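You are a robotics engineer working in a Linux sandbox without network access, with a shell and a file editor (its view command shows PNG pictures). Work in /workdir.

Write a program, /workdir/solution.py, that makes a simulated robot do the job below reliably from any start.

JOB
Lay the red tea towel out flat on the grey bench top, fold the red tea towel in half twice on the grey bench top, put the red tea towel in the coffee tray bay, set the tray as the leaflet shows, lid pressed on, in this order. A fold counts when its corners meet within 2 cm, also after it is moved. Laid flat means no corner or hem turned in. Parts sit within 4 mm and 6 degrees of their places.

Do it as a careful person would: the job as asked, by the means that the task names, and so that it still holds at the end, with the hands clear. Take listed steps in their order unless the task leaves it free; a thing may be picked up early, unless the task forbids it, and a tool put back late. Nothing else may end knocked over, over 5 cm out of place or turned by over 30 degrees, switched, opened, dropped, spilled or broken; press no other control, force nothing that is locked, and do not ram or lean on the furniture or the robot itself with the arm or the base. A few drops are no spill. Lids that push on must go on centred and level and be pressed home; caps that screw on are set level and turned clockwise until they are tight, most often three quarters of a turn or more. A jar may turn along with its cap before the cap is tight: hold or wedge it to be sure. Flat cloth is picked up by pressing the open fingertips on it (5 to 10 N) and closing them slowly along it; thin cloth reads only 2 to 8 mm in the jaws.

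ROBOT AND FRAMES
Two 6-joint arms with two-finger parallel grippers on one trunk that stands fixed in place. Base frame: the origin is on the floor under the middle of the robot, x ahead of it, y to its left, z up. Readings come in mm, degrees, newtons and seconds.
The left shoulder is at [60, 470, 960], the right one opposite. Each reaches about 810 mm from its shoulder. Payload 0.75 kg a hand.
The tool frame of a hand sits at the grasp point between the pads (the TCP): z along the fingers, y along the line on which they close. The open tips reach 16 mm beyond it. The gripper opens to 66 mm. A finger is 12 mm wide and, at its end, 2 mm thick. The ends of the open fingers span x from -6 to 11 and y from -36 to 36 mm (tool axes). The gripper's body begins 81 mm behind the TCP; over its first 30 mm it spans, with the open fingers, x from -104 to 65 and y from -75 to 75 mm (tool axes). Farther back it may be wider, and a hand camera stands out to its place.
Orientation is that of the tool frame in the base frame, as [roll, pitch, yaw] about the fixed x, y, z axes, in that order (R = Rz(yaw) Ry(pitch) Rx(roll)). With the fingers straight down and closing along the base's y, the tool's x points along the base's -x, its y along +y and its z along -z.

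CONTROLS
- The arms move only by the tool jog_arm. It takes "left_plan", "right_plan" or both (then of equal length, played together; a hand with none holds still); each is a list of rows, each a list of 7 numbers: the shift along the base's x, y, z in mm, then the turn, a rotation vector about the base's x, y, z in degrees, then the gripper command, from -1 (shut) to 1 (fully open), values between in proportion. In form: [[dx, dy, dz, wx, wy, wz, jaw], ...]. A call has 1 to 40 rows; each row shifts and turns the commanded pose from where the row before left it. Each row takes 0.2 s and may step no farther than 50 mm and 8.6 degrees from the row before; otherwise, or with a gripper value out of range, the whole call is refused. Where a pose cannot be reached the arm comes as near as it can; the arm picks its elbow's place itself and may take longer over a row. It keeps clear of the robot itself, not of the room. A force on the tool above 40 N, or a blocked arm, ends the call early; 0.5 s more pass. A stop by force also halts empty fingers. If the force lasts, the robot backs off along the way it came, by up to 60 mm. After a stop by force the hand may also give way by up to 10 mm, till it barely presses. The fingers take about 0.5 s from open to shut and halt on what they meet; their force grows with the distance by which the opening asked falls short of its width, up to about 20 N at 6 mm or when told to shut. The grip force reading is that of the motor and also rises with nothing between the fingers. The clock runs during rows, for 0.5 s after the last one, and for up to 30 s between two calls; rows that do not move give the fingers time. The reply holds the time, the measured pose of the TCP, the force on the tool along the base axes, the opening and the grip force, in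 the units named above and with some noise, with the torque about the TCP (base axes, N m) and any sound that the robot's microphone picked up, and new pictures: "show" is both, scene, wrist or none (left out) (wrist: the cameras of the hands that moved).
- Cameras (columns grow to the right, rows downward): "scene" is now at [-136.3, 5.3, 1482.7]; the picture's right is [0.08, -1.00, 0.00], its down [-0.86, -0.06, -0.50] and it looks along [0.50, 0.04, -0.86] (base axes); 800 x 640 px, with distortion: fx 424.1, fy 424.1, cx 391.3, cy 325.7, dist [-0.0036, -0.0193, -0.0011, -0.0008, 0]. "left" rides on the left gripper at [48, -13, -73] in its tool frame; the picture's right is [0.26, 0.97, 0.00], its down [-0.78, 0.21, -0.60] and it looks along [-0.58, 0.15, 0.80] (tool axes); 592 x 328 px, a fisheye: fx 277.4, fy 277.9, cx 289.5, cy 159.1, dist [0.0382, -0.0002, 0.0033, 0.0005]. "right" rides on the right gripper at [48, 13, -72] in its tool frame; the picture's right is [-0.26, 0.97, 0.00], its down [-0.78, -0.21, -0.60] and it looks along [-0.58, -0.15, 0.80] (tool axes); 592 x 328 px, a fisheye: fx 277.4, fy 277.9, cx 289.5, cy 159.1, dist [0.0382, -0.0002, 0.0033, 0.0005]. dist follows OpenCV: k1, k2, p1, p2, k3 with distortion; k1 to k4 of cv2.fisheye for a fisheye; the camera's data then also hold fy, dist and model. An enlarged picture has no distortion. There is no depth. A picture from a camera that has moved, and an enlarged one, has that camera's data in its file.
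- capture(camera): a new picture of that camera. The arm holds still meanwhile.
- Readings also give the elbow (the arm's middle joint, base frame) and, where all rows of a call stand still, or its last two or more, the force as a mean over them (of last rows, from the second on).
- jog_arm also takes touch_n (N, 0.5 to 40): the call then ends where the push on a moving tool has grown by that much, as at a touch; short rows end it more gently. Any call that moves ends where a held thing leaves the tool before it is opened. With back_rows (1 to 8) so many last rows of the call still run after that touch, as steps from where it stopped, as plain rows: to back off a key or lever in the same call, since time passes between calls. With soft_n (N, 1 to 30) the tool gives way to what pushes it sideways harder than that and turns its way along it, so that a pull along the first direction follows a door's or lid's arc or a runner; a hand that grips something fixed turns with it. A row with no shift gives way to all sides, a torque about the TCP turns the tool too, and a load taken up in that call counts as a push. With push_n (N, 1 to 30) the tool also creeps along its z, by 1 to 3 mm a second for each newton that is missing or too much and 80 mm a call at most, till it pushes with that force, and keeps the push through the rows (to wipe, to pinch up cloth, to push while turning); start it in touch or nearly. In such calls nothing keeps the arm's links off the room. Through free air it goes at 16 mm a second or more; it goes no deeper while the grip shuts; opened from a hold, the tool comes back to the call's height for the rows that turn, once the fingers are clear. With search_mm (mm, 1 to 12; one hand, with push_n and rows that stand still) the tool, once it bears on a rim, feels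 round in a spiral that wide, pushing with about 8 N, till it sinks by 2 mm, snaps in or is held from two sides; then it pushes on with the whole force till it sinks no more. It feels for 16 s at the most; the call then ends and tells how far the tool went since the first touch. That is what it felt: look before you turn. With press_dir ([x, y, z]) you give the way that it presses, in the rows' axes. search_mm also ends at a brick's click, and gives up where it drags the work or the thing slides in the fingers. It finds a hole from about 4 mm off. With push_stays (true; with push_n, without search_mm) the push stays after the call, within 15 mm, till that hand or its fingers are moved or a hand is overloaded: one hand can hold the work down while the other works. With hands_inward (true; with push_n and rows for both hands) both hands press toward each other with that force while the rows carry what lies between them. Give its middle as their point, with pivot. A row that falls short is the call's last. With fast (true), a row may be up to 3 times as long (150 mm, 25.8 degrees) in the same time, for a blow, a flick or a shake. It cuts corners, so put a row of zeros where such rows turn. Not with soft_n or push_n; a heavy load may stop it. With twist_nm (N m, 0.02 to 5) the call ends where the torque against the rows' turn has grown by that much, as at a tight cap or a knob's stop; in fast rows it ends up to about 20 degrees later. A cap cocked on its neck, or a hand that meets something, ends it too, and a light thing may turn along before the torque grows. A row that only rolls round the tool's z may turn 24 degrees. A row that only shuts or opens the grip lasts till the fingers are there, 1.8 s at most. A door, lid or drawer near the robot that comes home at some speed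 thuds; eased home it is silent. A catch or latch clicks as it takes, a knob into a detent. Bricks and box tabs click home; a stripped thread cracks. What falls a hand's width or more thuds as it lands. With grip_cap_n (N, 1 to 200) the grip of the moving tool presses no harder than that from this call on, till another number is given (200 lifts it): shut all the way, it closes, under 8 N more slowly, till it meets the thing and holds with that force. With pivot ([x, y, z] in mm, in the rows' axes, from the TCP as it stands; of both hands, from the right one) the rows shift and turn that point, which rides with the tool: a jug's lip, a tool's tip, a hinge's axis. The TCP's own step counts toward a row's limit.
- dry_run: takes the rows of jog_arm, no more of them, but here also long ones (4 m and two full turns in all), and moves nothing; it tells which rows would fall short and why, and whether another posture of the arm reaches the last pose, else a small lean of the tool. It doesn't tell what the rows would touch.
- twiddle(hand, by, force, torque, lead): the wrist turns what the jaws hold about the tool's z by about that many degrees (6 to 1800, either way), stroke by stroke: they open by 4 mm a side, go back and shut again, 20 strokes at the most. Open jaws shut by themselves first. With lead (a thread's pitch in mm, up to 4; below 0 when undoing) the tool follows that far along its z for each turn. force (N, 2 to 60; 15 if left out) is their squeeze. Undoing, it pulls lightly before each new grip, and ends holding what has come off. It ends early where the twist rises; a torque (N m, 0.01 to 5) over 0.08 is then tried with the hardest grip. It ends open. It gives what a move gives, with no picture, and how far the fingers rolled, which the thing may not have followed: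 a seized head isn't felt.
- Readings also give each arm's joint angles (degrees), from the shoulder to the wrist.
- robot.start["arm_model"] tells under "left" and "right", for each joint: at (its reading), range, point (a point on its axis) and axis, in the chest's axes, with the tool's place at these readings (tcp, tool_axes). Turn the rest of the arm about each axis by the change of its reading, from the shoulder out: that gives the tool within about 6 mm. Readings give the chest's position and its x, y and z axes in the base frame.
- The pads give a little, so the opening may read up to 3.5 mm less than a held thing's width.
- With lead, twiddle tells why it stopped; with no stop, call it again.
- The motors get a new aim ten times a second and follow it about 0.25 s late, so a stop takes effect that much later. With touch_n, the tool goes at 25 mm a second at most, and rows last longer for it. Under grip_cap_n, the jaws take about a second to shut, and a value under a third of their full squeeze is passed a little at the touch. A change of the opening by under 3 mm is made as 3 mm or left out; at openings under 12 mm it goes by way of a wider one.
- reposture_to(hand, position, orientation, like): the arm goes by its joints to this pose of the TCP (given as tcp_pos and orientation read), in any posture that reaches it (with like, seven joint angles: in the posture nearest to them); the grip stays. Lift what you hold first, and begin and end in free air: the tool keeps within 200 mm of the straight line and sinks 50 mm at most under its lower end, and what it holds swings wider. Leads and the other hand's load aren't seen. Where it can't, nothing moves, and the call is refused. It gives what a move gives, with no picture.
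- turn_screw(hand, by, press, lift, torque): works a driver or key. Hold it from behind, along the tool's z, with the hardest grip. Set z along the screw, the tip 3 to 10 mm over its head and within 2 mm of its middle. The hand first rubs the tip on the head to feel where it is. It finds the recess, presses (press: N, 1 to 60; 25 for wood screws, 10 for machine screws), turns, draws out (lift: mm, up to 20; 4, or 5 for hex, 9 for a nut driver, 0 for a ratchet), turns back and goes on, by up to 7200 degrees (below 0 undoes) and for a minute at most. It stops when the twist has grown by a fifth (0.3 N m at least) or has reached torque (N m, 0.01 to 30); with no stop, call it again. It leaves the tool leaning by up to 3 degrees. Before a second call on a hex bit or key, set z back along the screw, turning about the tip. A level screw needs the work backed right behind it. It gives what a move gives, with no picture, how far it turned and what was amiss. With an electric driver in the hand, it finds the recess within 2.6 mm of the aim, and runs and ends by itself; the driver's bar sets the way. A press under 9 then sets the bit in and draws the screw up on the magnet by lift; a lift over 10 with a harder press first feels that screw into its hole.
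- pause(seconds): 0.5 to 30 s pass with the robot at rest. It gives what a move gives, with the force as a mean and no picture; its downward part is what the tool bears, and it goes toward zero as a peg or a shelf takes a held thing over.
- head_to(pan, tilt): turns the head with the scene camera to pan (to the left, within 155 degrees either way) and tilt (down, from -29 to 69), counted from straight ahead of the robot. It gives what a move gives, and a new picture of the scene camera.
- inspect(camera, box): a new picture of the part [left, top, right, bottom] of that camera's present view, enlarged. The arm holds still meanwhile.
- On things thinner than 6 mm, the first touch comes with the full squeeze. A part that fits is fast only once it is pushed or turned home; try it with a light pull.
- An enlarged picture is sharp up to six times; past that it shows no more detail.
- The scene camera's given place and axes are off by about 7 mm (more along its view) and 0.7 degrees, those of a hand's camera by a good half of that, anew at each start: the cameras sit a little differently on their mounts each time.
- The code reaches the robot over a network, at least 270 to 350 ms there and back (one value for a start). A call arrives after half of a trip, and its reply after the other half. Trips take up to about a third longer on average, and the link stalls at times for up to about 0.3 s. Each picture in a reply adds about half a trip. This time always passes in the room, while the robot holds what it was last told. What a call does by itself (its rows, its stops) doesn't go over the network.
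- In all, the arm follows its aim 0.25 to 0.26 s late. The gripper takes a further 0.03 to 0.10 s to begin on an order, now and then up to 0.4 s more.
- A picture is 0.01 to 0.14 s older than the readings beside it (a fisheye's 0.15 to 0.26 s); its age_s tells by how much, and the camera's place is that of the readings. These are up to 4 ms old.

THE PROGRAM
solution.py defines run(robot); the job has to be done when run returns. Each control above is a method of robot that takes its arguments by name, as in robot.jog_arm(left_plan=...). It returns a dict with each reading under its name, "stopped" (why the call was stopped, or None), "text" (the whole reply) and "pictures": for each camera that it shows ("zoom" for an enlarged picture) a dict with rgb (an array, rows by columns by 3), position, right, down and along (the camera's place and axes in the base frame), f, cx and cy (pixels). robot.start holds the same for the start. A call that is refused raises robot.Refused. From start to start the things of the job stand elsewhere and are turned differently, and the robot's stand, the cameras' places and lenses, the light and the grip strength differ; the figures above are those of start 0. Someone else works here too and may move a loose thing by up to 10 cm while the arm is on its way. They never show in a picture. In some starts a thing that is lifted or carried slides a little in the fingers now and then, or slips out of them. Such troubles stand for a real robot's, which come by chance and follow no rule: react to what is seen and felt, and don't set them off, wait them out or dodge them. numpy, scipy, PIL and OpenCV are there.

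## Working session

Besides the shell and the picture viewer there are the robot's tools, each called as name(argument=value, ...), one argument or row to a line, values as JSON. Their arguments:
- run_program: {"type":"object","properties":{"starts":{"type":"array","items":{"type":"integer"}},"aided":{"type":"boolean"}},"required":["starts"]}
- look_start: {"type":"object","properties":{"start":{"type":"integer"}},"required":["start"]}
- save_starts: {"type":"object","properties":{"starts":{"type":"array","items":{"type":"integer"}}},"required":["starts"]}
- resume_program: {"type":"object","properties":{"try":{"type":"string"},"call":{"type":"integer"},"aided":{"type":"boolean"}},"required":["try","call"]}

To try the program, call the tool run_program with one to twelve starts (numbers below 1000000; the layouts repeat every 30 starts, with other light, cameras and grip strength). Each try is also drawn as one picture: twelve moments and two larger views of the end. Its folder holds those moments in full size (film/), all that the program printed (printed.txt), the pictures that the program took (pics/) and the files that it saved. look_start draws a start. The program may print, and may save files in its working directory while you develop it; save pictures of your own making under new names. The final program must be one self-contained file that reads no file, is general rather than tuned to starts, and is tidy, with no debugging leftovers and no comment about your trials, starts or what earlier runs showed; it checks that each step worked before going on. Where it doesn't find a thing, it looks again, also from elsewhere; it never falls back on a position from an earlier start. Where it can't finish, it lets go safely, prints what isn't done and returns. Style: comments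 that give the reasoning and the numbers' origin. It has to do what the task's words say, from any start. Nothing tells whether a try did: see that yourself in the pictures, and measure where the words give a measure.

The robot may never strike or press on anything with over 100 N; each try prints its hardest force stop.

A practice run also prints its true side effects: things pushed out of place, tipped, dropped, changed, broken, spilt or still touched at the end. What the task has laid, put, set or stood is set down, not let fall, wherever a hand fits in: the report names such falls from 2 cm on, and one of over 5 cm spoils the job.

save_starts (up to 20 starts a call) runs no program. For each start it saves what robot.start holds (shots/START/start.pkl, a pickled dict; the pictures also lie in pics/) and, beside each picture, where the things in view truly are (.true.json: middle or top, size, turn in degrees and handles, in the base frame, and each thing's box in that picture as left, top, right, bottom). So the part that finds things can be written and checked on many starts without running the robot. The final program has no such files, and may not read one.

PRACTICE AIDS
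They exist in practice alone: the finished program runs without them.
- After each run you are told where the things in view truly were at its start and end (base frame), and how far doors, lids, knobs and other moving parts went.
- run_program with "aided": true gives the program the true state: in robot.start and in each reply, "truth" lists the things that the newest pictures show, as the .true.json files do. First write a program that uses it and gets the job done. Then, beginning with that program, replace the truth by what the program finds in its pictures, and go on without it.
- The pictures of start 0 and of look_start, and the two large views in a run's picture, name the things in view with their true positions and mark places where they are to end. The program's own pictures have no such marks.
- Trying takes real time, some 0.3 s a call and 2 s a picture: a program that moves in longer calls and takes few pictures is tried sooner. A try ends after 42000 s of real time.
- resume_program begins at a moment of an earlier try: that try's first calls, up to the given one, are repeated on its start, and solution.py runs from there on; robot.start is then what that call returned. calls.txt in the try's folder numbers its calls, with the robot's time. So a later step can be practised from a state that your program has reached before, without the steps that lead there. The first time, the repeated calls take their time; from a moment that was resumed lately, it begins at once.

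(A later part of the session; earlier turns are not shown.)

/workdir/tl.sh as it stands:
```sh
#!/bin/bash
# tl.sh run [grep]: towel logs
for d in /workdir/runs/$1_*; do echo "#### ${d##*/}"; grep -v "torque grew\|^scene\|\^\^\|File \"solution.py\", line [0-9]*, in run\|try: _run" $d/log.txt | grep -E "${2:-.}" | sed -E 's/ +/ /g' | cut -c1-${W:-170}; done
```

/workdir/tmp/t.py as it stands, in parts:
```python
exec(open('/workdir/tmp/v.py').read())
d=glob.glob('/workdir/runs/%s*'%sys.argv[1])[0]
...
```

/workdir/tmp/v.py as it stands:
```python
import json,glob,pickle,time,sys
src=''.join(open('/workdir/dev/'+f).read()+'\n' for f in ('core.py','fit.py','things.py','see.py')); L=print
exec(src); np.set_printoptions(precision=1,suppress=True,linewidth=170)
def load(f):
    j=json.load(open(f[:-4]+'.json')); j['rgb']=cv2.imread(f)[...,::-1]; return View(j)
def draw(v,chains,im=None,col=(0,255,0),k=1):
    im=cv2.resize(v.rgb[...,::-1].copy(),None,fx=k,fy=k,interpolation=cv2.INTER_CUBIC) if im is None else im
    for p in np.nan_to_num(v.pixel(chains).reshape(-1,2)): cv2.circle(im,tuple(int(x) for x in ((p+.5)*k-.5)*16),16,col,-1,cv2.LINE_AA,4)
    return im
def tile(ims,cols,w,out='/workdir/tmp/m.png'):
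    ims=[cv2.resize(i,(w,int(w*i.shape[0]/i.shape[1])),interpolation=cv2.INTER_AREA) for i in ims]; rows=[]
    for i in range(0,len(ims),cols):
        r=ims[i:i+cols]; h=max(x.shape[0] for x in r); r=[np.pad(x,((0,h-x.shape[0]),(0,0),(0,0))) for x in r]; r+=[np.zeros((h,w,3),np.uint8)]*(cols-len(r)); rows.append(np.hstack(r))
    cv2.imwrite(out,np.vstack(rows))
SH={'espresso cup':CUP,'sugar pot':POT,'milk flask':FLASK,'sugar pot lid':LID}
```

run_program(
  starts=[0,1,2,3,4,5,6,7,8,10,11,13],
  aided=true,
)

```text
start 0: the program ran to its end; ended at 1224 s after 659 calls; force stops 0; side effects: ct towel is still touched; picture: runs/136_start0/film.png
truly, at the start (base frame, mm): red tea towel middle [454.0, 464.0, 760.0], its own corners [[468.0, 531.0, 741.0], [540.0, 422.0, 748.0], [477.0, 410.0, 784.0], [369.0, 550.0, 741.0]], 27% lying open; grey bench top top [625.0, 160.0, 740.0], turned -90.0 degrees; coffee tray bay top [445.0, 133.0, 745.0], turned -90.0 degrees; espresso cup middle [314.0, -205.0, 777.0], turned -88.0 degrees; espresso cup middle [398.0, -202.0, 777.0], turned -88.0 degrees; espresso cup middle [584.0, -310.0, 777.0], turned 0.0 degrees; espresso cup middle [396.0, -332.0, 775.0], turned -52.0 degrees; sugar pot middle [482.0, -199.0, 779.0], turned -88.0 degrees; milk flask middle [617.0, -209.0, 782.0], turned -23.0 degrees; sugar pot lid middle [485.0, -283.0, 762.0], turned -88.0 degrees; coffee tray middle [445.0, 50.0, 755.0], turned -90.0 degrees
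truly, at the end (base frame, mm): red tea towel middle [425.0, 70.0, 742.0], its own corners [[311.0, -119.0, 775.0], [285.0, 259.0, 741.0], [572.0, 264.0, 741.0], [543.0, -99.0, 762.0]], 95% lying open; grey bench top top [625.0, 160.0, 740.0], turned -90.0 degrees; coffee tray bay top [442.0, 668.0, 745.0], turned -97.0 degrees; espresso cup middle [314.0, -205.0, 777.0], turned -88.0 degrees; espresso cup middle [398.0, -202.0, 777.0], turned -88.0 degrees; espresso cup middle [584.0, -310.0, 777.0], turned 0.0 degrees; espresso cup middle [396.0, -332.0, 775.0], turned -52.0 degrees; sugar pot middle [482.0, -199.0, 779.0], turned -88.0 degrees; milk flask middle [617.0, -209.0, 782.0], turned -23.0 degrees; crockery board middle [436.0, -243.0, 744.0], turned -88.0 degrees; coffee tray middle [431.0, 585.0, 755.0], turned -97.0 degrees; leaflet middle [755.0, -30.0, 873.0], turned -90.0 degrees

start 1: the program ran to its end; ended at 550 s after 294 calls; force stops 0; side effects: none; picture: runs/136_start1/film.png
truly, at the start (base frame, mm): red tea towel middle [506.0, 326.0, 760.0], its own corners [[509.0, 397.0, 745.0], [605.0, 336.0, 757.0], [520.0, 271.0, 787.0], [401.0, 370.0, 741.0]], 27% lying open; grey bench top top [675.0, 10.0, 740.0], turned -90.0 degrees; coffee tray bay top [495.0, -17.0, 745.0], turned -90.0 degrees; espresso cup middle [366.0, -399.0, 777.0], turned -55.0 degrees; espresso cup middle [449.0, -348.0, 777.0], turned -90.0 degrees; espresso cup middle [624.0, -481.0, 774.0], turned -118.0 degrees; espresso cup middle [449.0, -432.0, 777.0], turned -90.0 degrees; sugar pot middle [522.0, -352.0, 779.0], turned 76.0 degrees; milk flask middle [631.0, -339.0, 786.0], turned -46.0 degrees; sugar pot lid middle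 [533.0, -432.0, 762.0], turned -90.0 degrees; coffee tray middle [495.0, -100.0, 755.0], turned -90.0 degrees; crockery board middle [485.0, -390.0, 744.0], turned -90.0 degrees
truly, at the end (base frame, mm): red tea towel middle [423.0, -20.0, 745.0], its own corners [[530.0, -54.0, 741.0], [528.0, -58.0, 752.0], [539.0, -51.0, 744.0], [529.0, -57.0, 742.0]], 27% lying open; grey bench top top [675.0, 10.0, 740.0], turned -90.0 degrees; coffee tray bay top [494.0, 517.0, 745.0], turned -92.0 degrees; espresso cup middle [366.0, -399.0, 777.0], turned -55.0 degrees; espresso cup middle [449.0, -348.0, 777.0], turned -90.0 degrees; espresso cup middle [624.0, -481.0, 774.0], turned -118.0 degrees; espresso cup middle [449.0, -432.0, 777.0], turned -90.0 degrees; sugar pot middle [522.0, -352.0, 779.0], turned 76.0 degrees; milk flask middle [631.0, -339.0, 786.0], turned -46.0 degrees; sugar pot lid middle [533.0, -432.0, 762.0], turned -90.0 degrees; coffee tray middle [491.0, 433.0, 755.0], turned -92.0 degrees
truly, parts that move: brown carton back bottom flap turns from 90 (shut) to 0 (open) degrees: 0 at the start, 0 to 0 on the way, 0 at the end; brown carton left bottom flap turns from 90 (shut) to 0 (open) degrees: 0 at the start, 0 to 0 on the way, 0 at the end; brown carton front bottom flap turns from 90 (shut) to 0 (open) degrees: 0 at the start, 0 to 0 on the way, 0 at the end; brown carton right bottom flap turns from 90 (shut) to 0 (open) degrees: -0 at the start, -0 to -0 on the way, -0 at the end

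start 2: the program ran to its end; ended at 993 s after 533 calls; force stops 0; side effects: ct towel is still touched; picture: runs/136_start2/film.png
truly, at the start (base frame, mm): red tea towel middle [332.0, 327.0, 761.0], its own corners [[353.0, 397.0, 743.0], [428.0, 305.0, 763.0], [341.0, 194.0, 741.0], [248.0, 415.0, 741.0]], 26% lying open; grey bench top top [575.0, 10.0, 740.0], turned -90.0 degrees; coffee tray bay top [395.0, -17.0, 745.0], turned -90.0 degrees; espresso cup middle [280.0, -345.0, 777.0], turned -94.0 degrees; espresso cup middle [364.0, -351.0, 777.0], turned -94.0 degrees; espresso cup middle [275.0, -429.0, 777.0], turned -94.0 degrees; espresso cup middle [345.0, -438.0, 777.0], turned 4.0 degrees; sugar pot middle [448.0, -356.0, 779.0], turned -94.0 degrees; milk flask middle [535.0, -395.0, 786.0], turned 73.0 degrees; sugar pot lid middle [455.0, -427.0, 762.0], turned 178.0 degrees; coffee tray middle [395.0, -100.0, 755.0], turned -90.0 degrees; crockery board middle [397.0, -395.0, 744.0], turned -94.0 degrees; leaflet middle [705.0, -180.0, 873.0], turned -90.0 degrees
truly, at the end (base frame, mm): red tea towel middle [426.0, -5.0, 744.0], its own corners [[284.0, -199.0, 741.0], [326.0, 170.0, 773.0], [511.0, 186.0, 750.0], [505.0, -200.0, 748.0]], 83% lying open; grey bench top top [575.0, 10.0, 740.0], turned -90.0 degrees; coffee tray bay top [401.0, 526.0, 745.0], turned -92.0 degrees; espresso cup middle [280.0, -345.0, 777.0], turned -94.0 degrees; espresso cup middle [364.0, -351.0, 777.0], turned -94.0 degrees; espresso cup middle [275.0, -429.0, 777.0], turned -94.0 degrees; espresso cup middle [345.0, -438.0, 777.0], turned 4.0 degrees; sugar pot middle [448.0, -356.0, 779.0], turned -94.0 degrees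; milk flask middle [535.0, -395.0, 786.0], turned 73.0 degrees; sugar pot lid middle [455.0, -427.0, 762.0], turned 178.0 degrees; coffee tray middle [398.0, 442.0, 755.0], turned -92.0 degrees; crockery board middle [397.0, -395.0, 744.0], turned -94.0 degrees

start 3: the program ran to its end; ended at 520 s after 279 calls; force stops 0; side effects: none; picture: runs/136_start3/film.png
truly, at the start (base frame, mm): red tea towel middle [438.0, 255.0, 762.0], its own corners [[495.0, 318.0, 759.0], [527.0, 190.0, 765.0], [367.0, 120.0, 741.0], [398.0, 354.0, 742.0]], 29% lying open; grey bench top top [625.0, -40.0, 740.0], turned -90.0 degrees; coffee tray bay top [445.0, -67.0, 745.0], turned -90.0 degrees; espresso cup middle [338.0, -392.0, 777.0], turned -92.0 degrees; espresso cup middle [422.0, -396.0, 777.0], turned -92.0 degrees; espresso cup middle [337.0, -486.0, 777.0], turned -120.0 degrees; espresso cup middle [419.0, -480.0, 777.0], turned -92.0 degrees; sugar pot middle [506.0, -399.0, 779.0], turned -92.0 degrees; milk flask middle [600.0, -443.0, 786.0], turned -97.0 degrees; sugar pot lid middle [503.0, -483.0, 762.0], turned -92.0 degrees; coffee tray middle [445.0, -150.0, 755.0], turned -90.0 degrees; crockery board middle [456.0, -439.0, 744.0], turned -92.0 degrees; leaflet middle [759.0, -237.0, 873.0], turned -91.0 degrees
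truly, at the end (base frame, mm): red tea towel middle [405.0, -46.0, 748.0], its own corners [[494.0, -98.0, 762.0], [496.0, -87.0, 746.0], [498.0, -83.0, 741.0], [496.0, -99.0, 766.0]], 26% lying open; grey bench top top [625.0, -40.0, 740.0], turned -90.0 degrees; coffee tray bay top [429.0, 452.0, 745.0], turned -98.0 degrees; espresso cup middle [338.0, -392.0, 777.0], turned -92.0 degrees; espresso cup middle [422.0, -396.0, 777.0], turned -92.0 degrees; espresso cup middle [337.0, -486.0, 777.0], turned -120.0 degrees; espresso cup middle [419.0, -480.0, 777.0], turned -92.0 degrees; sugar pot middle [506.0, -399.0, 779.0], turned -92.0 degrees; milk flask middle [600.0, -443.0, 786.0], turned -97.0 degrees; sugar pot lid middle [503.0, -483.0, 762.0], turned -92.0 degrees; crockery board middle [456.0, -439.0, 744.0], turned -92.0 degrees; coffee tray middle [417.0, 370.0, 755.0], turned -98.0 degrees

start 4: the program ran to its end; ended at 1247 s after 681 calls; force stops 0; side effects: none; picture: runs/136_start4/film.png
truly, at the start (base frame, mm): red tea towel middle [457.0, 397.0, 759.0], its own corners [[452.0, 465.0, 741.0], [556.0, 372.0, 765.0], [495.0, 297.0, 768.0], [366.0, 450.0, 743.0]], 29% lying open; grey bench top top [625.0, 110.0, 740.0], turned -90.0 degrees; coffee tray bay top [445.0, 83.0, 745.0], turned -90.0 degrees; espresso cup middle [327.0, -249.0, 777.0], turned -89.0 degrees; espresso cup middle [411.0, -247.0, 777.0], turned -89.0 degrees; espresso cup middle [383.0, -381.0, 774.0], turned 131.0 degrees; espresso cup middle [594.0, -331.0, 777.0], turned 117.0 degrees; sugar pot middle [495.0, -246.0, 779.0], turned -89.0 degrees; milk flask middle [600.0, -241.0, 786.0], turned -24.0 degrees; sugar pot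 lid middle [496.0, -330.0, 762.0], turned -89.0 degrees; coffee tray middle [445.0, 0.0, 755.0], turned -90.0 degrees; crockery board middle [447.0, -289.0, 744.0], turned -89.0 degrees
truly, at the end (base frame, mm): red tea towel middle [414.0, 27.0, 747.0], its own corners [[520.0, 1.0, 746.0], [535.0, 22.0, 753.0], [517.0, 22.0, 750.0], [521.0, -5.0, 741.0]], 26% lying open; grey bench top top [625.0, 110.0, 740.0], turned -90.0 degrees; coffee tray bay top [453.0, 638.0, 745.0], turned -92.0 degrees; espresso cup middle [327.0, -249.0, 777.0], turned -89.0 degrees; espresso cup middle [411.0, -247.0, 777.0], turned -89.0 degrees; espresso cup middle [383.0, -381.0, 774.0], turned 131.0 degrees; espresso cup middle [594.0, -331.0, 777.0], turned 117.0 degrees; sugar pot middle [495.0, -246.0, 779.0], turned -89.0 degrees; milk flask middle [600.0, -241.0, 786.0], turned -24.0 degrees; sugar pot lid middle [496.0, -330.0, 762.0], turned -89.0 degrees; coffee tray middle [449.0, 555.0, 755.0], turned -92.0 degrees

start 5: the program ran to its end; ended at 921 s after 516 calls; force stops 0; side effects: ct towel is still touched; picture: runs/136_start5/film.png
truly, at the start (base frame, mm): red tea towel middle [324.0, 334.0, 760.0], its own corners [[370.0, 402.0, 741.0], [414.0, 282.0, 761.0], [206.0, 214.0, 741.0], [286.0, 436.0, 742.0]], 29% lying open; grey bench top top [575.0, 10.0, 740.0], turned -90.0 degrees; coffee tray bay top [395.0, -17.0, 745.0], turned -90.0 degrees; espresso cup middle [265.0, -348.0, 777.0], turned -90.0 degrees; espresso cup middle [349.0, -348.0, 777.0], turned -90.0 degrees; espresso cup middle [265.0, -432.0, 777.0], turned -90.0 degrees; espresso cup middle [350.0, -441.0, 777.0], turned 134.0 degrees; sugar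 pot middle [433.0, -348.0, 779.0], turned -90.0 degrees; milk flask middle [532.0, -397.0, 786.0], turned -167.0 degrees; sugar pot lid middle [470.0, -477.0, 759.0], turned 105.0 degrees; coffee tray middle [395.0, -100.0, 755.0], turned -90.0 degrees; crockery board middle [385.0, -390.0, 744.0], turned -90.0 degrees; leaflet middle [711.0, -218.0, 873.0], turned -91.0 degrees
truly, at the end (base frame, mm): red tea towel middle [362.0, -6.0, 1292.0], its own corners [[380.0, -6.0, 1185.0], [344.0, -16.0, 1464.0], [353.0, -42.0, 1225.0], [331.0, 40.0, 1073.0]], 17% lying open; grey bench top top [575.0, 10.0, 740.0], turned -90.0 degrees; coffee tray bay top [400.0, 535.0, 745.0], turned -91.0 degrees; espresso cup middle [265.0, -348.0, 777.0], turned -90.0 degrees; espresso cup middle [349.0, -348.0, 777.0], turned -90.0 degrees; espresso cup middle [265.0, -432.0, 777.0], turned -90.0 degrees; espresso cup middle [350.0, -441.0, 777.0], turned 134.0 degrees; sugar pot middle [433.0, -348.0, 779.0], turned -90.0 degrees; milk flask middle [532.0, -397.0, 786.0], turned -167.0 degrees; sugar pot lid middle [470.0, -477.0, 759.0], turned 105.0 degrees; coffee tray middle [398.0, 451.0, 755.0], turned -91.0 degrees

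start 6: the program ran to its end; ended at 571 s after 302 calls; force stops 0; side effects: none; picture: runs/136_start6/film.png
truly, at the start (base frame, mm): red tea towel middle [418.0, 301.0, 760.0], its own corners [[425.0, 365.0, 741.0], [528.0, 279.0, 758.0], [436.0, 148.0, 741.0], [334.0, 353.0, 743.0]], 31% lying open; grey bench top top [575.0, 60.0, 740.0], turned -90.0 degrees; coffee tray bay top [395.0, 33.0, 745.0], turned -90.0 degrees; espresso cup middle [265.0, -298.0, 777.0], turned -90.0 degrees; espresso cup middle [349.0, -298.0, 777.0], turned -90.0 degrees; espresso cup middle [265.0, -382.0, 777.0], turned -90.0 degrees; espresso cup middle [349.0, -382.0, 777.0], turned -90.0 degrees; sugar pot middle [433.0, -298.0, 779.0], turned -90.0 degrees; milk flask middle [531.0, -344.0, 786.0], turned 66.0 degrees; sugar pot lid middle [436.0, -410.0, 762.0], turned -176.0 degrees; coffee tray middle [395.0, -50.0, 755.0], turned -90.0 degrees; crockery board middle [385.0, -340.0, 744.0], turned -90.0 degrees
truly, at the end (base frame, mm): red tea towel middle [396.0, 3.0, 746.0], its own corners [[412.0, -45.0, 746.0], [513.0, -28.0, 742.0], [511.0, -33.0, 742.0], [512.0, -45.0, 742.0]], 28% lying open; grey bench top top [575.0, 60.0, 740.0], turned -90.0 degrees; coffee tray bay top [395.0, 586.0, 745.0], turned -91.0 degrees; espresso cup middle [265.0, -298.0, 777.0], turned -90.0 degrees; espresso cup middle [349.0, -298.0, 777.0], turned -90.0 degrees; espresso cup middle [265.0, -382.0, 777.0], turned -90.0 degrees; espresso cup middle [349.0, -382.0, 777.0], turned -90.0 degrees; sugar pot middle [433.0, -298.0, 779.0], turned -90.0 degrees; milk flask middle [531.0, -344.0, 786.0], turned 66.0 degrees; sugar pot lid middle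 [436.0, -410.0, 762.0], turned -176.0 degrees; coffee tray middle [394.0, 503.0, 755.0], turned -91.0 degrees

start 7: the program ran to its end; ended at 855 s after 455 calls; force stops 0; side effects: none; picture: runs/136_start7/film.png
truly, at the start (base frame, mm): red tea towel middle [429.0, 237.0, 763.0], its own corners [[457.0, 295.0, 756.0], [516.0, 193.0, 782.0], [414.0, 199.0, 805.0], [359.0, 314.0, 742.0]], 23% lying open; grey bench top top [575.0, -40.0, 740.0], turned -90.0 degrees; coffee tray bay top [395.0, -67.0, 745.0], turned -90.0 degrees; espresso cup middle [289.0, -430.0, 777.0], turned 126.0 degrees; espresso cup middle [364.0, -399.0, 777.0], turned -88.0 degrees; espresso cup middle [298.0, -531.0, 774.0], turned -76.0 degrees; espresso cup middle [387.0, -483.0, 777.0], turned -109.0 degrees; sugar pot middle [448.0, -396.0, 779.0], turned -88.0 degrees; milk flask middle [529.0, -394.0, 786.0], turned -88.0 degrees; sugar pot lid middle [487.0, -486.0, 762.0], turned 32.0 degrees; coffee tray middle [395.0, -150.0, 755.0], turned -90.0 degrees; crockery board middle [401.0, -440.0, 744.0], turned -88.0 degrees; leaflet middle [708.0, -238.0, 873.0], turned -91.0 degrees
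truly, at the end (base frame, mm): red tea towel middle [412.0, -18.0, 747.0], its own corners [[515.0, -51.0, 741.0], [505.0, -57.0, 750.0], [541.0, -42.0, 754.0], [507.0, -56.0, 743.0]], 28% lying open; grey bench top top [575.0, -40.0, 740.0], turned -90.0 degrees; coffee tray bay top [401.0, 473.0, 745.0], turned -86.0 degrees; espresso cup middle [289.0, -430.0, 777.0], turned 126.0 degrees; espresso cup middle [364.0, -399.0, 777.0], turned -88.0 degrees; espresso cup middle [298.0, -531.0, 774.0], turned -76.0 degrees; espresso cup middle [387.0, -483.0, 777.0], turned -109.0 degrees; sugar pot middle [448.0, -396.0, 779.0], turned -88.0 degrees; milk flask middle [529.0, -394.0, 786.0], turned -88.0 degrees; sugar pot lid middle [487.0, -486.0, 762.0], turned 32.0 degrees; crockery board middle [401.0, -440.0, 744.0], turned -88.0 degrees; coffee tray middle [407.0, 389.0, 755.0], turned -86.0 degrees

start 8: the program ran to its end; ended at 478 s after 253 calls; force stops 0; side effects: none; picture: runs/136_start8/film.png
truly, at the start (base frame, mm): red tea towel middle [406.0, 372.0, 760.0], its own corners [[417.0, 431.0, 741.0], [490.0, 313.0, 759.0], [400.0, 327.0, 794.0], [354.0, 485.0, 741.0]], 26% lying open; grey bench top top [625.0, 60.0, 740.0], turned -90.0 degrees; coffee tray bay top [445.0, 33.0, 745.0], turned -90.0 degrees; espresso cup middle [315.0, -298.0, 777.0], turned -90.0 degrees; espresso cup middle [402.0, -279.0, 777.0], turned -177.0 degrees; espresso cup middle [311.0, -395.0, 777.0], turned -123.0 degrees; espresso cup middle [399.0, -382.0, 777.0], turned -90.0 degrees; sugar pot middle [483.0, -298.0, 779.0], turned -90.0 degrees; milk flask middle [616.0, -301.0, 782.0], turned -84.0 degrees; sugar pot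 lid middle [546.0, -425.0, 760.0], turned -144.0 degrees; coffee tray middle [445.0, -50.0, 755.0], turned -90.0 degrees; crockery board middle [435.0, -340.0, 744.0], turned -90.0 degrees
truly, at the end (base frame, mm): red tea towel middle [401.0, 15.0, 746.0], its own corners [[517.0, -26.0, 742.0], [518.0, -32.0, 745.0], [395.0, -22.0, 744.0], [515.0, -27.0, 741.0]], 27% lying open; grey bench top top [625.0, 60.0, 740.0], turned -90.0 degrees; coffee tray bay top [450.0, 568.0, 745.0], turned -89.0 degrees; espresso cup middle [315.0, -298.0, 777.0], turned -90.0 degrees; espresso cup middle [402.0, -279.0, 777.0], turned -177.0 degrees; espresso cup middle [311.0, -395.0, 777.0], turned -123.0 degrees; espresso cup middle [399.0, -382.0, 777.0], turned -90.0 degrees; sugar pot middle [483.0, -298.0, 779.0], turned -90.0 degrees; milk flask middle [616.0, -301.0, 782.0], turned -84.0 degrees; sugar pot lid middle [546.0, -425.0, 760.0], turned -144.0 degrees; coffee tray middle [452.0, 484.0, 755.0], turned -89.0 degrees

start 10: the program ran to its end; ended at 974 s after 525 calls; force stops 0; side effects: none; picture: runs/136_start10/film.png
truly, at the start (base frame, mm): red tea towel middle [483.0, 353.0, 762.0], its own corners [[497.0, 419.0, 754.0], [570.0, 294.0, 763.0], [440.0, 199.0, 741.0], [410.0, 477.0, 743.0]], 33% lying open; grey bench top top [625.0, 60.0, 740.0], turned -90.0 degrees; coffee tray bay top [445.0, 33.0, 745.0], turned -90.0 degrees; espresso cup middle [321.0, -307.0, 777.0], turned -89.0 degrees; espresso cup middle [405.0, -305.0, 777.0], turned -89.0 degrees; espresso cup middle [323.0, -391.0, 777.0], turned -89.0 degrees; espresso cup middle [407.0, -389.0, 777.0], turned -89.0 degrees; sugar pot middle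 [489.0, -303.0, 779.0], turned -89.0 degrees; milk flask middle [595.0, -293.0, 786.0], turned -53.0 degrees; sugar pot lid middle [614.0, -390.0, 761.0], turned 87.0 degrees; coffee tray middle [445.0, -50.0, 755.0], turned -90.0 degrees; crockery board middle [442.0, -346.0, 744.0], turned -89.0 degrees; leaflet middle [755.0, -130.0, 873.0], turned -90.0 degrees
truly, at the end (base frame, mm): red tea towel middle [446.0, 14.0, 742.0], its own corners [[317.0, 226.0, 741.0], [334.0, -115.0, 745.0], [573.0, -196.0, 741.0], [606.0, 187.0, 753.0]], 97% lying open; grey bench top top [625.0, 60.0, 740.0], turned -90.0 degrees; coffee tray bay top [446.0, 559.0, 745.0], turned -89.0 degrees; espresso cup middle [322.0, -307.0, 777.0], turned -90.0 degrees; espresso cup middle [405.0, -305.0, 777.0], turned -89.0 degrees; espresso cup middle [323.0, -391.0, 777.0], turned -89.0 degrees; espresso cup middle [407.0, -389.0, 777.0], turned -89.0 degrees; sugar pot middle [489.0, -303.0, 779.0], turned -89.0 degrees; milk flask middle [595.0, -293.0, 786.0], turned -53.0 degrees; sugar pot lid middle [614.0, -390.0, 761.0], turned 87.0 degrees; coffee tray middle [447.0, 476.0, 755.0], turned -89.0 degrees

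start 11: the program ran to its end; ended at 690 s after 347 calls; force stops 0; side effects: none; picture: runs/136_start11/film.png
truly, at the start (base frame, mm): red tea towel middle [463.0, 347.0, 761.0], its own corners [[455.0, 422.0, 741.0], [562.0, 357.0, 761.0], [490.0, 294.0, 781.0], [375.0, 415.0, 741.0]], 26% lying open; grey bench top top [625.0, 110.0, 740.0], turned -90.0 degrees; coffee tray bay top [445.0, 83.0, 745.0], turned -90.0 degrees; espresso cup middle [315.0, -248.0, 777.0], turned -90.0 degrees; espresso cup middle [399.0, -248.0, 777.0], turned -90.0 degrees; espresso cup middle [315.0, -332.0, 777.0], turned -90.0 degrees; espresso cup middle [399.0, -332.0, 777.0], turned -90.0 degrees; sugar pot middle [483.0, -248.0, 779.0], turned -90.0 degrees; milk flask middle [592.0, -292.0, 786.0], turned -24.0 degrees; sugar pot lid middle [475.0, -372.0, 761.0], turned -86.0 degrees; coffee tray middle [445.0, 0.0, 755.0], turned -90.0 degrees; crockery board middle [435.0, -290.0, 744.0], turned -90.0 degrees
truly, at the end (base frame, mm): red tea towel middle [394.0, 11.0, 746.0], its own corners [[351.0, -10.0, 757.0], [519.0, -9.0, 741.0], [510.0, -17.0, 742.0], [511.0, -18.0, 743.0]], 27% lying open; grey bench top top [625.0, 110.0, 740.0], turned -90.0 degrees; coffee tray bay top [449.0, 632.0, 745.0], turned -89.0 degrees; espresso cup middle [315.0, -248.0, 777.0], turned -90.0 degrees; espresso cup middle [399.0, -248.0, 777.0], turned -90.0 degrees; espresso cup middle [315.0, -332.0, 777.0], turned -90.0 degrees; espresso cup middle [399.0, -332.0, 777.0], turned -90.0 degrees; sugar pot middle [483.0, -248.0, 779.0], turned -90.0 degrees; milk flask middle [592.0, -292.0, 786.0], turned -24.0 degrees; sugar pot lid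 middle [475.0, -372.0, 761.0], turned -86.0 degrees; coffee tray middle [451.0, 549.0, 755.0], turned -89.0 degrees

start 13: the program ran to its end; ended at 641 s after 354 calls; force stops 0; side effects: none; picture: runs/136_start13/film.png
truly, at the start (base frame, mm): red tea towel middle [395.0, 299.0, 761.0], its own corners [[399.0, 365.0, 741.0], [497.0, 290.0, 760.0], [428.0, 177.0, 741.0], [333.0, 362.0, 742.0]], 28% lying open; grey bench top top [575.0, 60.0, 740.0], turned -90.0 degrees; coffee tray bay top [395.0, 33.0, 745.0], turned -90.0 degrees; espresso cup middle [268.0, -304.0, 777.0], turned -90.0 degrees; espresso cup middle [352.0, -304.0, 777.0], turned -90.0 degrees; espresso cup middle [267.0, -388.0, 777.0], turned -90.0 degrees; espresso cup middle [540.0, -391.0, 777.0], turned 71.0 degrees; sugar pot middle [436.0, -305.0, 779.0], turned -90.0 degrees; milk flask middle [550.0, -304.0, 786.0], turned 107.0 degrees; sugar pot lid middle [370.0, -379.0, 762.0], turned -8.0 degrees; coffee tray middle [395.0, -50.0, 755.0], turned -90.0 degrees
truly, at the end (base frame, mm): red tea towel middle [406.0, 90.0, 746.0], its own corners [[518.0, 55.0, 741.0], [334.0, 165.0, 746.0], [501.0, 43.0, 776.0], [510.0, 47.0, 752.0]], 26% lying open; grey bench top top [575.0, 60.0, 740.0], turned -90.0 degrees; coffee tray bay top [397.0, 583.0, 745.0], turned -89.0 degrees; espresso cup middle [268.0, -304.0, 777.0], turned -90.0 degrees; espresso cup middle [352.0, -304.0, 777.0], turned -90.0 degrees; espresso cup middle [267.0, -388.0, 777.0], turned -90.0 degrees; espresso cup middle [540.0, -391.0, 777.0], turned 71.0 degrees; sugar pot middle [436.0, -305.0, 779.0], turned -90.0 degrees; milk flask middle [550.0, -304.0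, 786.0], turned 107.0 degrees; sugar pot lid middle [370.0, -379.0, 762.0], turned -8.0 degrees; coffee tray middle [398.0, 499.0, 755.0], turned -89.0 degrees
```

```bash
cd /workdir; ./tl.sh 136 'UNDONE|FLAT|FOLD|SLEWED|Error|DIAG' | cut -c1-130
```

```text
#### 136_start0
102 DIAGONAL 183.4
110 UNDONE no tip of the triangle lies free
145 DIAGONAL 265.4
191 UNDONE the near hem does not lie free
269 DIAGONAL 495.9
360 UNDONE the towel left the fingers
411 DIAGONAL 765.2
656 UNDONE the towel does not lie flat
#### 136_start1
80 DIAGONAL 149.5
FLAT 159 315.0
231 FOLD1 t=418 516,196,1 510,-197,1 506,-196,3 519,194,2 top 11 open 0.52 GAP 4.0 5.0
241 SLEWED t=452 737,109,1 407,-110,1 405,-107,3 737,106,2 top 11 open 0.52 GAP 3.0 4.0
294 FOLD2 UV (0 0 1) (-3 -3 12) (9 0 4) (-2 -3 2) top 29 MAX 15
#### 136_start10
82 DIAGONAL 150.6
331 UNDONE the towel does not lie flat
358 DIAGONAL 658.0
519 UNDONE the near hem does not lie free
#### 136_start11
65 UNDONE the towel left the fingers
137 DIAGONAL 274.1
FLAT 230 469.5
285 FOLD1 t=554 501,-158,1 502,236,1 501,232,3 496,-152,14 top 14 open 0.52 GAP 5.0 15.0
295 SLEWED t=589 394,-70,1 690,193,1 686,192,4 394,-62,13 top 13 open 0.52 GAP 5.0 14.0
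347 FOLD2 UV (-155 65 17) (0 0 1) (-11 -4 2) (-11 -5 3) top 40 MAX 169
#### 136_start13
130 DIAGONAL 217.7
FLAT 216 399.3
281 FOLD1 t=492 518,199,1 494,-196,5 496,-190,7 516,188,14 top 18 open 0.51 GAP 7.0 17.0
291 SLEWED t=526 688,185,1 353,-31,3 358,-29,6 678,179,14 top 18 open 0.52 GAP 6.0 17.0
354 FOLD2 UV (0 0 1) (-145 158 6) (-20 -7 36) (-10 -5 12) top 36 MAX 214
#### 136_start2
104 DIAGONAL 181.5
181 UNDONE the cloth could not be pinched
206 DIAGONAL 360.7
246 UNDONE the near hem does not lie free
318 DIAGONAL 584.5
530 UNDONE the towel does not lie flat
#### 136_start3
92 DIAGONAL 164.5
FLAT 132 254.9
196 FOLD1 t=354 498,-206,3 479,165,18 486,171,1 507,-214,2 top 18 open 0.51 GAP 12.0 19.0
206 SLEWED t=391 424,-121,3 752,83,3 751,81,1 423,-132,2 top 15 open 0.51 GAP 3.0 11.0
279 FOLD2 UV (-7 -14 22) (-3 -3 6) (0 0 1) (-6 -15 26) top 41 MAX 30
#### 136_start4
81 DIAGONAL 155.9
419 UNDONE the towel does not lie flat
446 DIAGONAL 809.6
FLAT 540 995.9
613 FOLD1 t=1104 476,246,6 502,-140,6 504,-152,5 489,238,1 top 16 open 0.52 GAP 12.0 16.0
623 SLEWED t=1139 686,194,6 383,-43,7 375,-52,6 687,178,1 top 15 open 0.52 GAP 12.0 17.0
681 FOLD2 UV (2 6 6) (24 18 13) (8 26 10) (0 0 1) top 46 MAX 33
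#### 136_start5
80 DIAGONAL 152.6
329 UNDONE the towel does not lie flat
421 UNDONE two opposite corners could not be caught
513 UNDONE two opposite corners could not be caught
#### 136_start6
128 DIAGONAL 232.5
FLAT 168 324.7
235 FOLD1 t=427 497,-206,1 514,178,1 507,181,2 497,-212,2 top 15 open 0.51 GAP 6.0 8.0
245 SLEWED t=462 405,-71,1 694,190,1 691,197,2 401,-74,2 top 15 open 0.52 GAP 5.0 8.0
302 FOLD2 UV (-102 11 6) (0 0 2) (-3 -4 2) (-6 -16 2) top 47 MAX 102
#### 136_start7
86 DIAGONAL 167.0
FLAT 323 613.1
380 FOLD1 t=700 484,161,3 502,-219,13 478,-223,33 486,150,3 top 33 open 0.51 GAP 11.0 31.0
390 SLEWED t=737 731,106,3 391,-77,13 380,-73,22 723,100,2 top 22 open 0.52 GAP 10.0 15.0
455 FOLD2 UV (0 0 1) (-11 -2 10) (28 -0 14) (-9 -2 3) top 39 MAX 39
#### 136_start8
84 DIAGONAL 154.2
FLAT 124 245.4
192 FOLD1 t=345 495,197,13 519,-192,2 516,-194,1 497,197,4 top 13 open 0.52 GAP 4.0 9.0
202 SLEWED t=380 702,161,7 371,-57,2 368,-55,1 699,159,5 top 9 open 0.52 GAP 4.0 4.0
253 FOLD2 UV (2 1 2) (2 -6 5) (-116 33 4) (0 0 1) top 48 MAX 123
```

```bash
cd /workdir; for s in 1 3 4 6 7 8 11 13; do echo "### $s"; awk '/SLEWED/{f=1;next} f' runs/136_start$s/log.txt | grep -v "torque grew" | sed -E 's/ +/ /g' | cut -c1-150; done
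```

```text
### 1
 r shift [4.9 9.1] [1.5 3.3] level 5.6 z 741 miss -1.2/-0.4
 HOLD r d24 w 2.2 f 16 (27 -10 7) (18 -2 17)
 l shift [ 6.9 -1.5] [-3. 2.8] level 2.6 z 746 miss -0.9/-2.5
 HOLD l d24 w 2.2 f 18
274 HELD 2
275 held t=516 728,110,1 420,-94,11 430,-89,17 728,107,2 top 28 open 0.48 GAP 3.0 13.0
 end 0.43 [503.9 10.1] 18 guess off [18.9 32.4]
 aim [2.2 2.8] [-0.6 1.9]
 aim [-1. -0.3] [1. 0.3]
 lean [-18.8 -28.7] [ 1.2 37.2]
288 low t=538 530,-54,1 495,-67,23 505,-64,35 529,-57,2 top 47 open 0.25 GAP 3.0 16.0 43.0
ahead 18 [464.2 47.4 764.2] [493.9 -43.6 764.3]
 piece [422.6 -19.7] 18 201 x 154 fill 0.958
294 FOLD2 UV (0 0 1) (-3 -3 12) (9 0 4) (-2 -3 2) top 29 MAX 15
### 3
 r shift [12.1 14.6] [2.2 0.2] level 4.3 z 742 miss -5.0/-1.3 4.5/2.2 6.6/6.0
 HOLD r d24 w 3.2 f 17 (26 14 17) (23 4 18)
 l shift [15.9 2.9] [5.2 6.8] level -1.4 z 743 miss 4.2/-4.0 -7.3/1.0 4.9/1.2
 HOLD l d24 w 2.9 f 17
259 HELD 2
260 held t=485 459,-121,11 740,74,4 740,74,1 450,-119,15 top 37 open 0.45 GAP 3.0 10.0
 end 0.47 [471.2 -28. ] 15 guess off [-0.5 17.5]
 aim [11.1 16.4] [15.8 14.6]
 aim [ 5.4 -4.8] [-3.4 1.2]
 lean [-18.9 -28.6] [-14.3 30.6]
273 low t=508 490,-97,23 498,-86,4 498,-83,1 483,-93,31 top 45 open 0.25 GAP 4.0 11.0 35.0
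ahead 15 [449.2 20.1 763.9] [471.3 -68. 764. ]
 piece [395.6 -56.1] 13 209 x 164 fill 0.905
279 FOLD2 UV (-7 -14 22) (-3 -3 6) (0 0 1) (-6 -15 26) top 41 MAX 30
### 4
 r shift [-20. -0.2] [0. 0.] level 6.1 z 746 miss -4.0/0.1 2.2/-1.3
 HOLD r d24 w 2.8 f 16 (20 -2 -5) (28 -1 -1)
 l shift [-15.6 -15.8] [2.2 0.4] level 3.8 z 744 miss 1.2/0.2
 HOLD l d24 w 2.0 f 17
661 HELD 2
662 held t=1212 669,191,7 387,-22,5 394,-27,6 671,184,1 top 38 open 0.47 GAP 9.0 9.0
 end 0.52 [508.2 78.4] 24 guess off [38.4 39.6]
 aim [-16.7 -11.6] [-18.3 -8. ]
 aim [-5.1 -3.3] [ 0.6 -6.3]
 lean [-18.4 -28.9] [20.6 43.8]
675 low t=1235 520,1,7 495,5,16 501,-2,15 521,-5,1 top 50 open 0.25 GAP 9.0 9.0 32.0
ahead 23.5 [442.3 95.6 765.2] [486.3 7.5 764.4]
 piece [436. 42.4] 26 210 x 153 fill 0.915
681 FOLD2 UV (2 6 6) (24 18 13) (8 26 10) (0 0 1) top 46 MAX 33
### 6
 r shift [ 9.8 -14.1] [1.6 2.7] level 3.4 z 740 miss -4.6/-1.1 1.2/-1.3
 HOLD r d24 w 1.8 f 18 (24 -19 -7) (10 1 26)
 l shift [ 13.3 -13.6] [-1.2 4.3] level 5.7 z 743 miss 2.0/-6.2
 HOLD l d24 w 1.9 f 18
282 HELD 2
283 held t=536 414,-76,3 683,188,1 683,181,2 426,-53,26 top 38 open 0.49 GAP 7.0 35.0
 end 0.51 [486.3 44.5] 16 guess off [20.5 16.1]
 aim [-0.9 -4.4] [ -3.4 -10.3]
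 aim [ 1.2 -0.7] [ 2.2 -0.4]
 lean [-18.7 -28.8] [-1.8 38. ]
296 low t=559 414,-44,6 513,-28,1 511,-33,2 486,-45,42 top 50 open 0.27 GAP 5.0 49.0
ahead 15.5 [447.7 75.8 764.6] [473.4 -22.7 764.2]
 piece [392. 13.2] 16 198 x 160 fill 0.960
302 FOLD2 UV (-102 11 6) (0 0 2) (-3 -4 2) (-6 -16 2) top 47 MAX 102
### 7
 r shift [ 2.8 -8.8] [0.4 1.4] level 2.8 z 743 miss -6.8/-3.1 4.5/2.9 9.9/4.5
 HOLD r d24 w 3.0 f 15 (23 1 -1) (7 -4 24)
 l shift [ 2.4 -10.2] [6.2 1.3] level 8.9 z 737 miss -1.8/-6.0
 HOLD l d24 w 2.3 f 15
435 HELD 2
436 held t=821 714,103,3 408,-85,1 412,-79,20 707,97,3 top 35 open 0.47 GAP 9.0 20.0
 end 0.47 [493.3 15. ] 21 guess off [21.6 27.6]
 aim [-7. 1.6] [-12.4 1.7]
 aim [-1.7 1.5] [0.9 0.4]
 lean [-18.6 -28.6] [ 1.6 36.5]
449 low t=844 515,-50,3 475,-61,13 482,-62,39 507,-55,3 top 50 open 0.25 GAP 9.0 27.0 50.0
ahead 21 [442.6 51.7 763.6] [472.3 -37.1 764.5]
 piece [425.6 -15.4] 20 219 x 157 fill 0.918
455 FOLD2 UV (0 0 1) (-11 -2 10) (28 -0 14) (-9 -2 3) top 39 MAX 39
### 8
 r shift [-18.9 -3.8] [3.1 0.8] level 3.8 z 744 miss -0.9/0.1
 HOLD r d24 w 1.9 f 19 (17 0 21) (24 0 -8)
 l shift [-23.7 -5.6] [5.6 2.4] level 5.1 z 743 miss 1.4/-4.5
 HOLD l d24 w 1.9 f 18
233 HELD 2
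234 held t=444 690,155,7 390,-39,23 396,-43,1 689,155,5 top 33 open 0.48 GAP 2.0 23.0
 end 0.61 [522.2 46.7] 14 guess off [50.5 16.7]
 aim [-21.1 2. ] [-19.4 -4.8]
 aim [-9.7 -2.4] [-2.9 -0.7]
 lean [-18.8 -28.5] [ 5.7 42.2]
247 low t=466 517,-26,4 489,-34,35 397,-21,4 515,-27,3 top 48 open 0.26 GAP 2.0 42.0
ahead 14 [452.5 85.3 763.1] [485.8 -11.9 765. ]
 piece [425.6 20.5] 14 201 x 156 fill 0.974
253 FOLD2 UV (2 1 2) (2 -6 5) (-116 33 4) (0 0 1) top 48 MAX 123
### 11
 r shift [ 4.6 -6.7] [0.2 2.8] level 4.6 z 744 miss -0.7/0.1
 HOLD r d24 w 1.8 f 17 (25 -15 -8) (10 -1 24)
 l shift [ 3.8 -19.4] [-1.2 2.9] level 4.7 z 745 miss 0.3/-2.8
 HOLD l d24 w 2.0 f 16
327 HELD 2
328 held t=655 405,-66,1 674,186,1 668,175,3 417,-46,29 top 34 open 0.48 GAP 13.0 36.0
 end 0.47 [493. 60.9] 18 guess off [27.2 32.3]
 aim [ 0. -12.6] [-11.4 -3.8]
 aim [-0.9 -0.3] [0. 0.]
 lean [-18.7 -28.7] [ 6.5 41.3]
341 low t=677 354,-7,18 519,-9,1 510,-17,3 484,-22,42 top 49 open 0.27 GAP 12.0 47.0
ahead 18.5 [451.6 81.9 765.3] [473. 0.4 764. ]
 piece [400.3 20.4] 23 200 x 154 fill 0.972
347 FOLD2 UV (-155 65 17) (0 0 1) (-11 -4 2) (-11 -5 3) top 40 MAX 169
### 13
 r shift [-12.7 -19.5] [-0.7 3.1] level 2.8 z 739 miss -4.3/-5.7 0.4/3.8
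 HOLD r d24 w 1.8 f 22 (16 -16 -4) (22 -5 0)
 l shift [ -5.5 -19.8] [-2.6 -1.6] level 3.4 z 744 miss -3.0/0.2 -0.5/5.4
 HOLD l d24 w 1.6 f 21
334 HELD 2
335 held t=604 674,193,1 361,-17,1 363,-7,2 663,187,14 top 37 open 0.47 GAP 10.0 18.0
 end 0.46 [515.3 130.6] 18 guess off [43.6 79.4]
 aim [-15. -18.5] [0. 0.]
 aim [-4.4 -2.5] [-19. -6.2]
 lean [-18.3 -29. ] [15.3 48.4]
348 low t=627 518,55,1 334,165,6 504,36,22 509,48,13 top 46 open 0.26 GAP 16.0 17.0
ahead 18 [456.1 142.6 765.5] [484.6 71.2 764.1]
 piece [437.1 109.8] 16 214 x 167 fill 0.887
354 FOLD2 UV (0 0 1) (-145 158 6) (-20 -7 36) (-10 -5 12) top 36 MAX 214
```

```bash
cd /workdir; cat > tmp/lz.py <<'E'
# lz.py cols kind RUN_start:idx,idx ... whole pictures by (negative) index among that kind
exec(open('/workdir/tmp/v.py').read())
ims=[]; cols=int(sys.argv[1]); w=min(1280//cols,500)
for a in sys.argv[2:]:
    d,s,ps=a.split(':')
    F=sorted(glob.glob('/workdir/runs/%s/pics/*_%s*.png'%(d.replace('s','_start') if 's' in d else d+'_*',s)),key=lambda f:int(f.split('/')[-1].split('_')[0]))
    for p in ps.split(','):
        f=F[int(p)]; im=cv2.imread(f)
        if s in 'lr': im=im[:,90:500]
        im=cv2.resize(im,(w,int(w*.8)),interpolation=cv2.INTER_AREA)
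        im=(255*(im/255.)**.8).astype(np.uint8); cv2.putText(im,d+' '+f.split('/')[-1][:-4],(3,14),0,.45,(0,255,255),1); ims.append(im)
tile(ims,cols,w)
E
python3 tmp/lz.py 4 136s6:z:-3,-2,-1 136s6:r:-1 136s8:z:-3,-2,-1 136s8:r:-1 136s11:z:-3,-2,-1 136s11:r:-1 136s13:z:-3,-2,-1 136s13:r:-1
```

```text
(no output)
```

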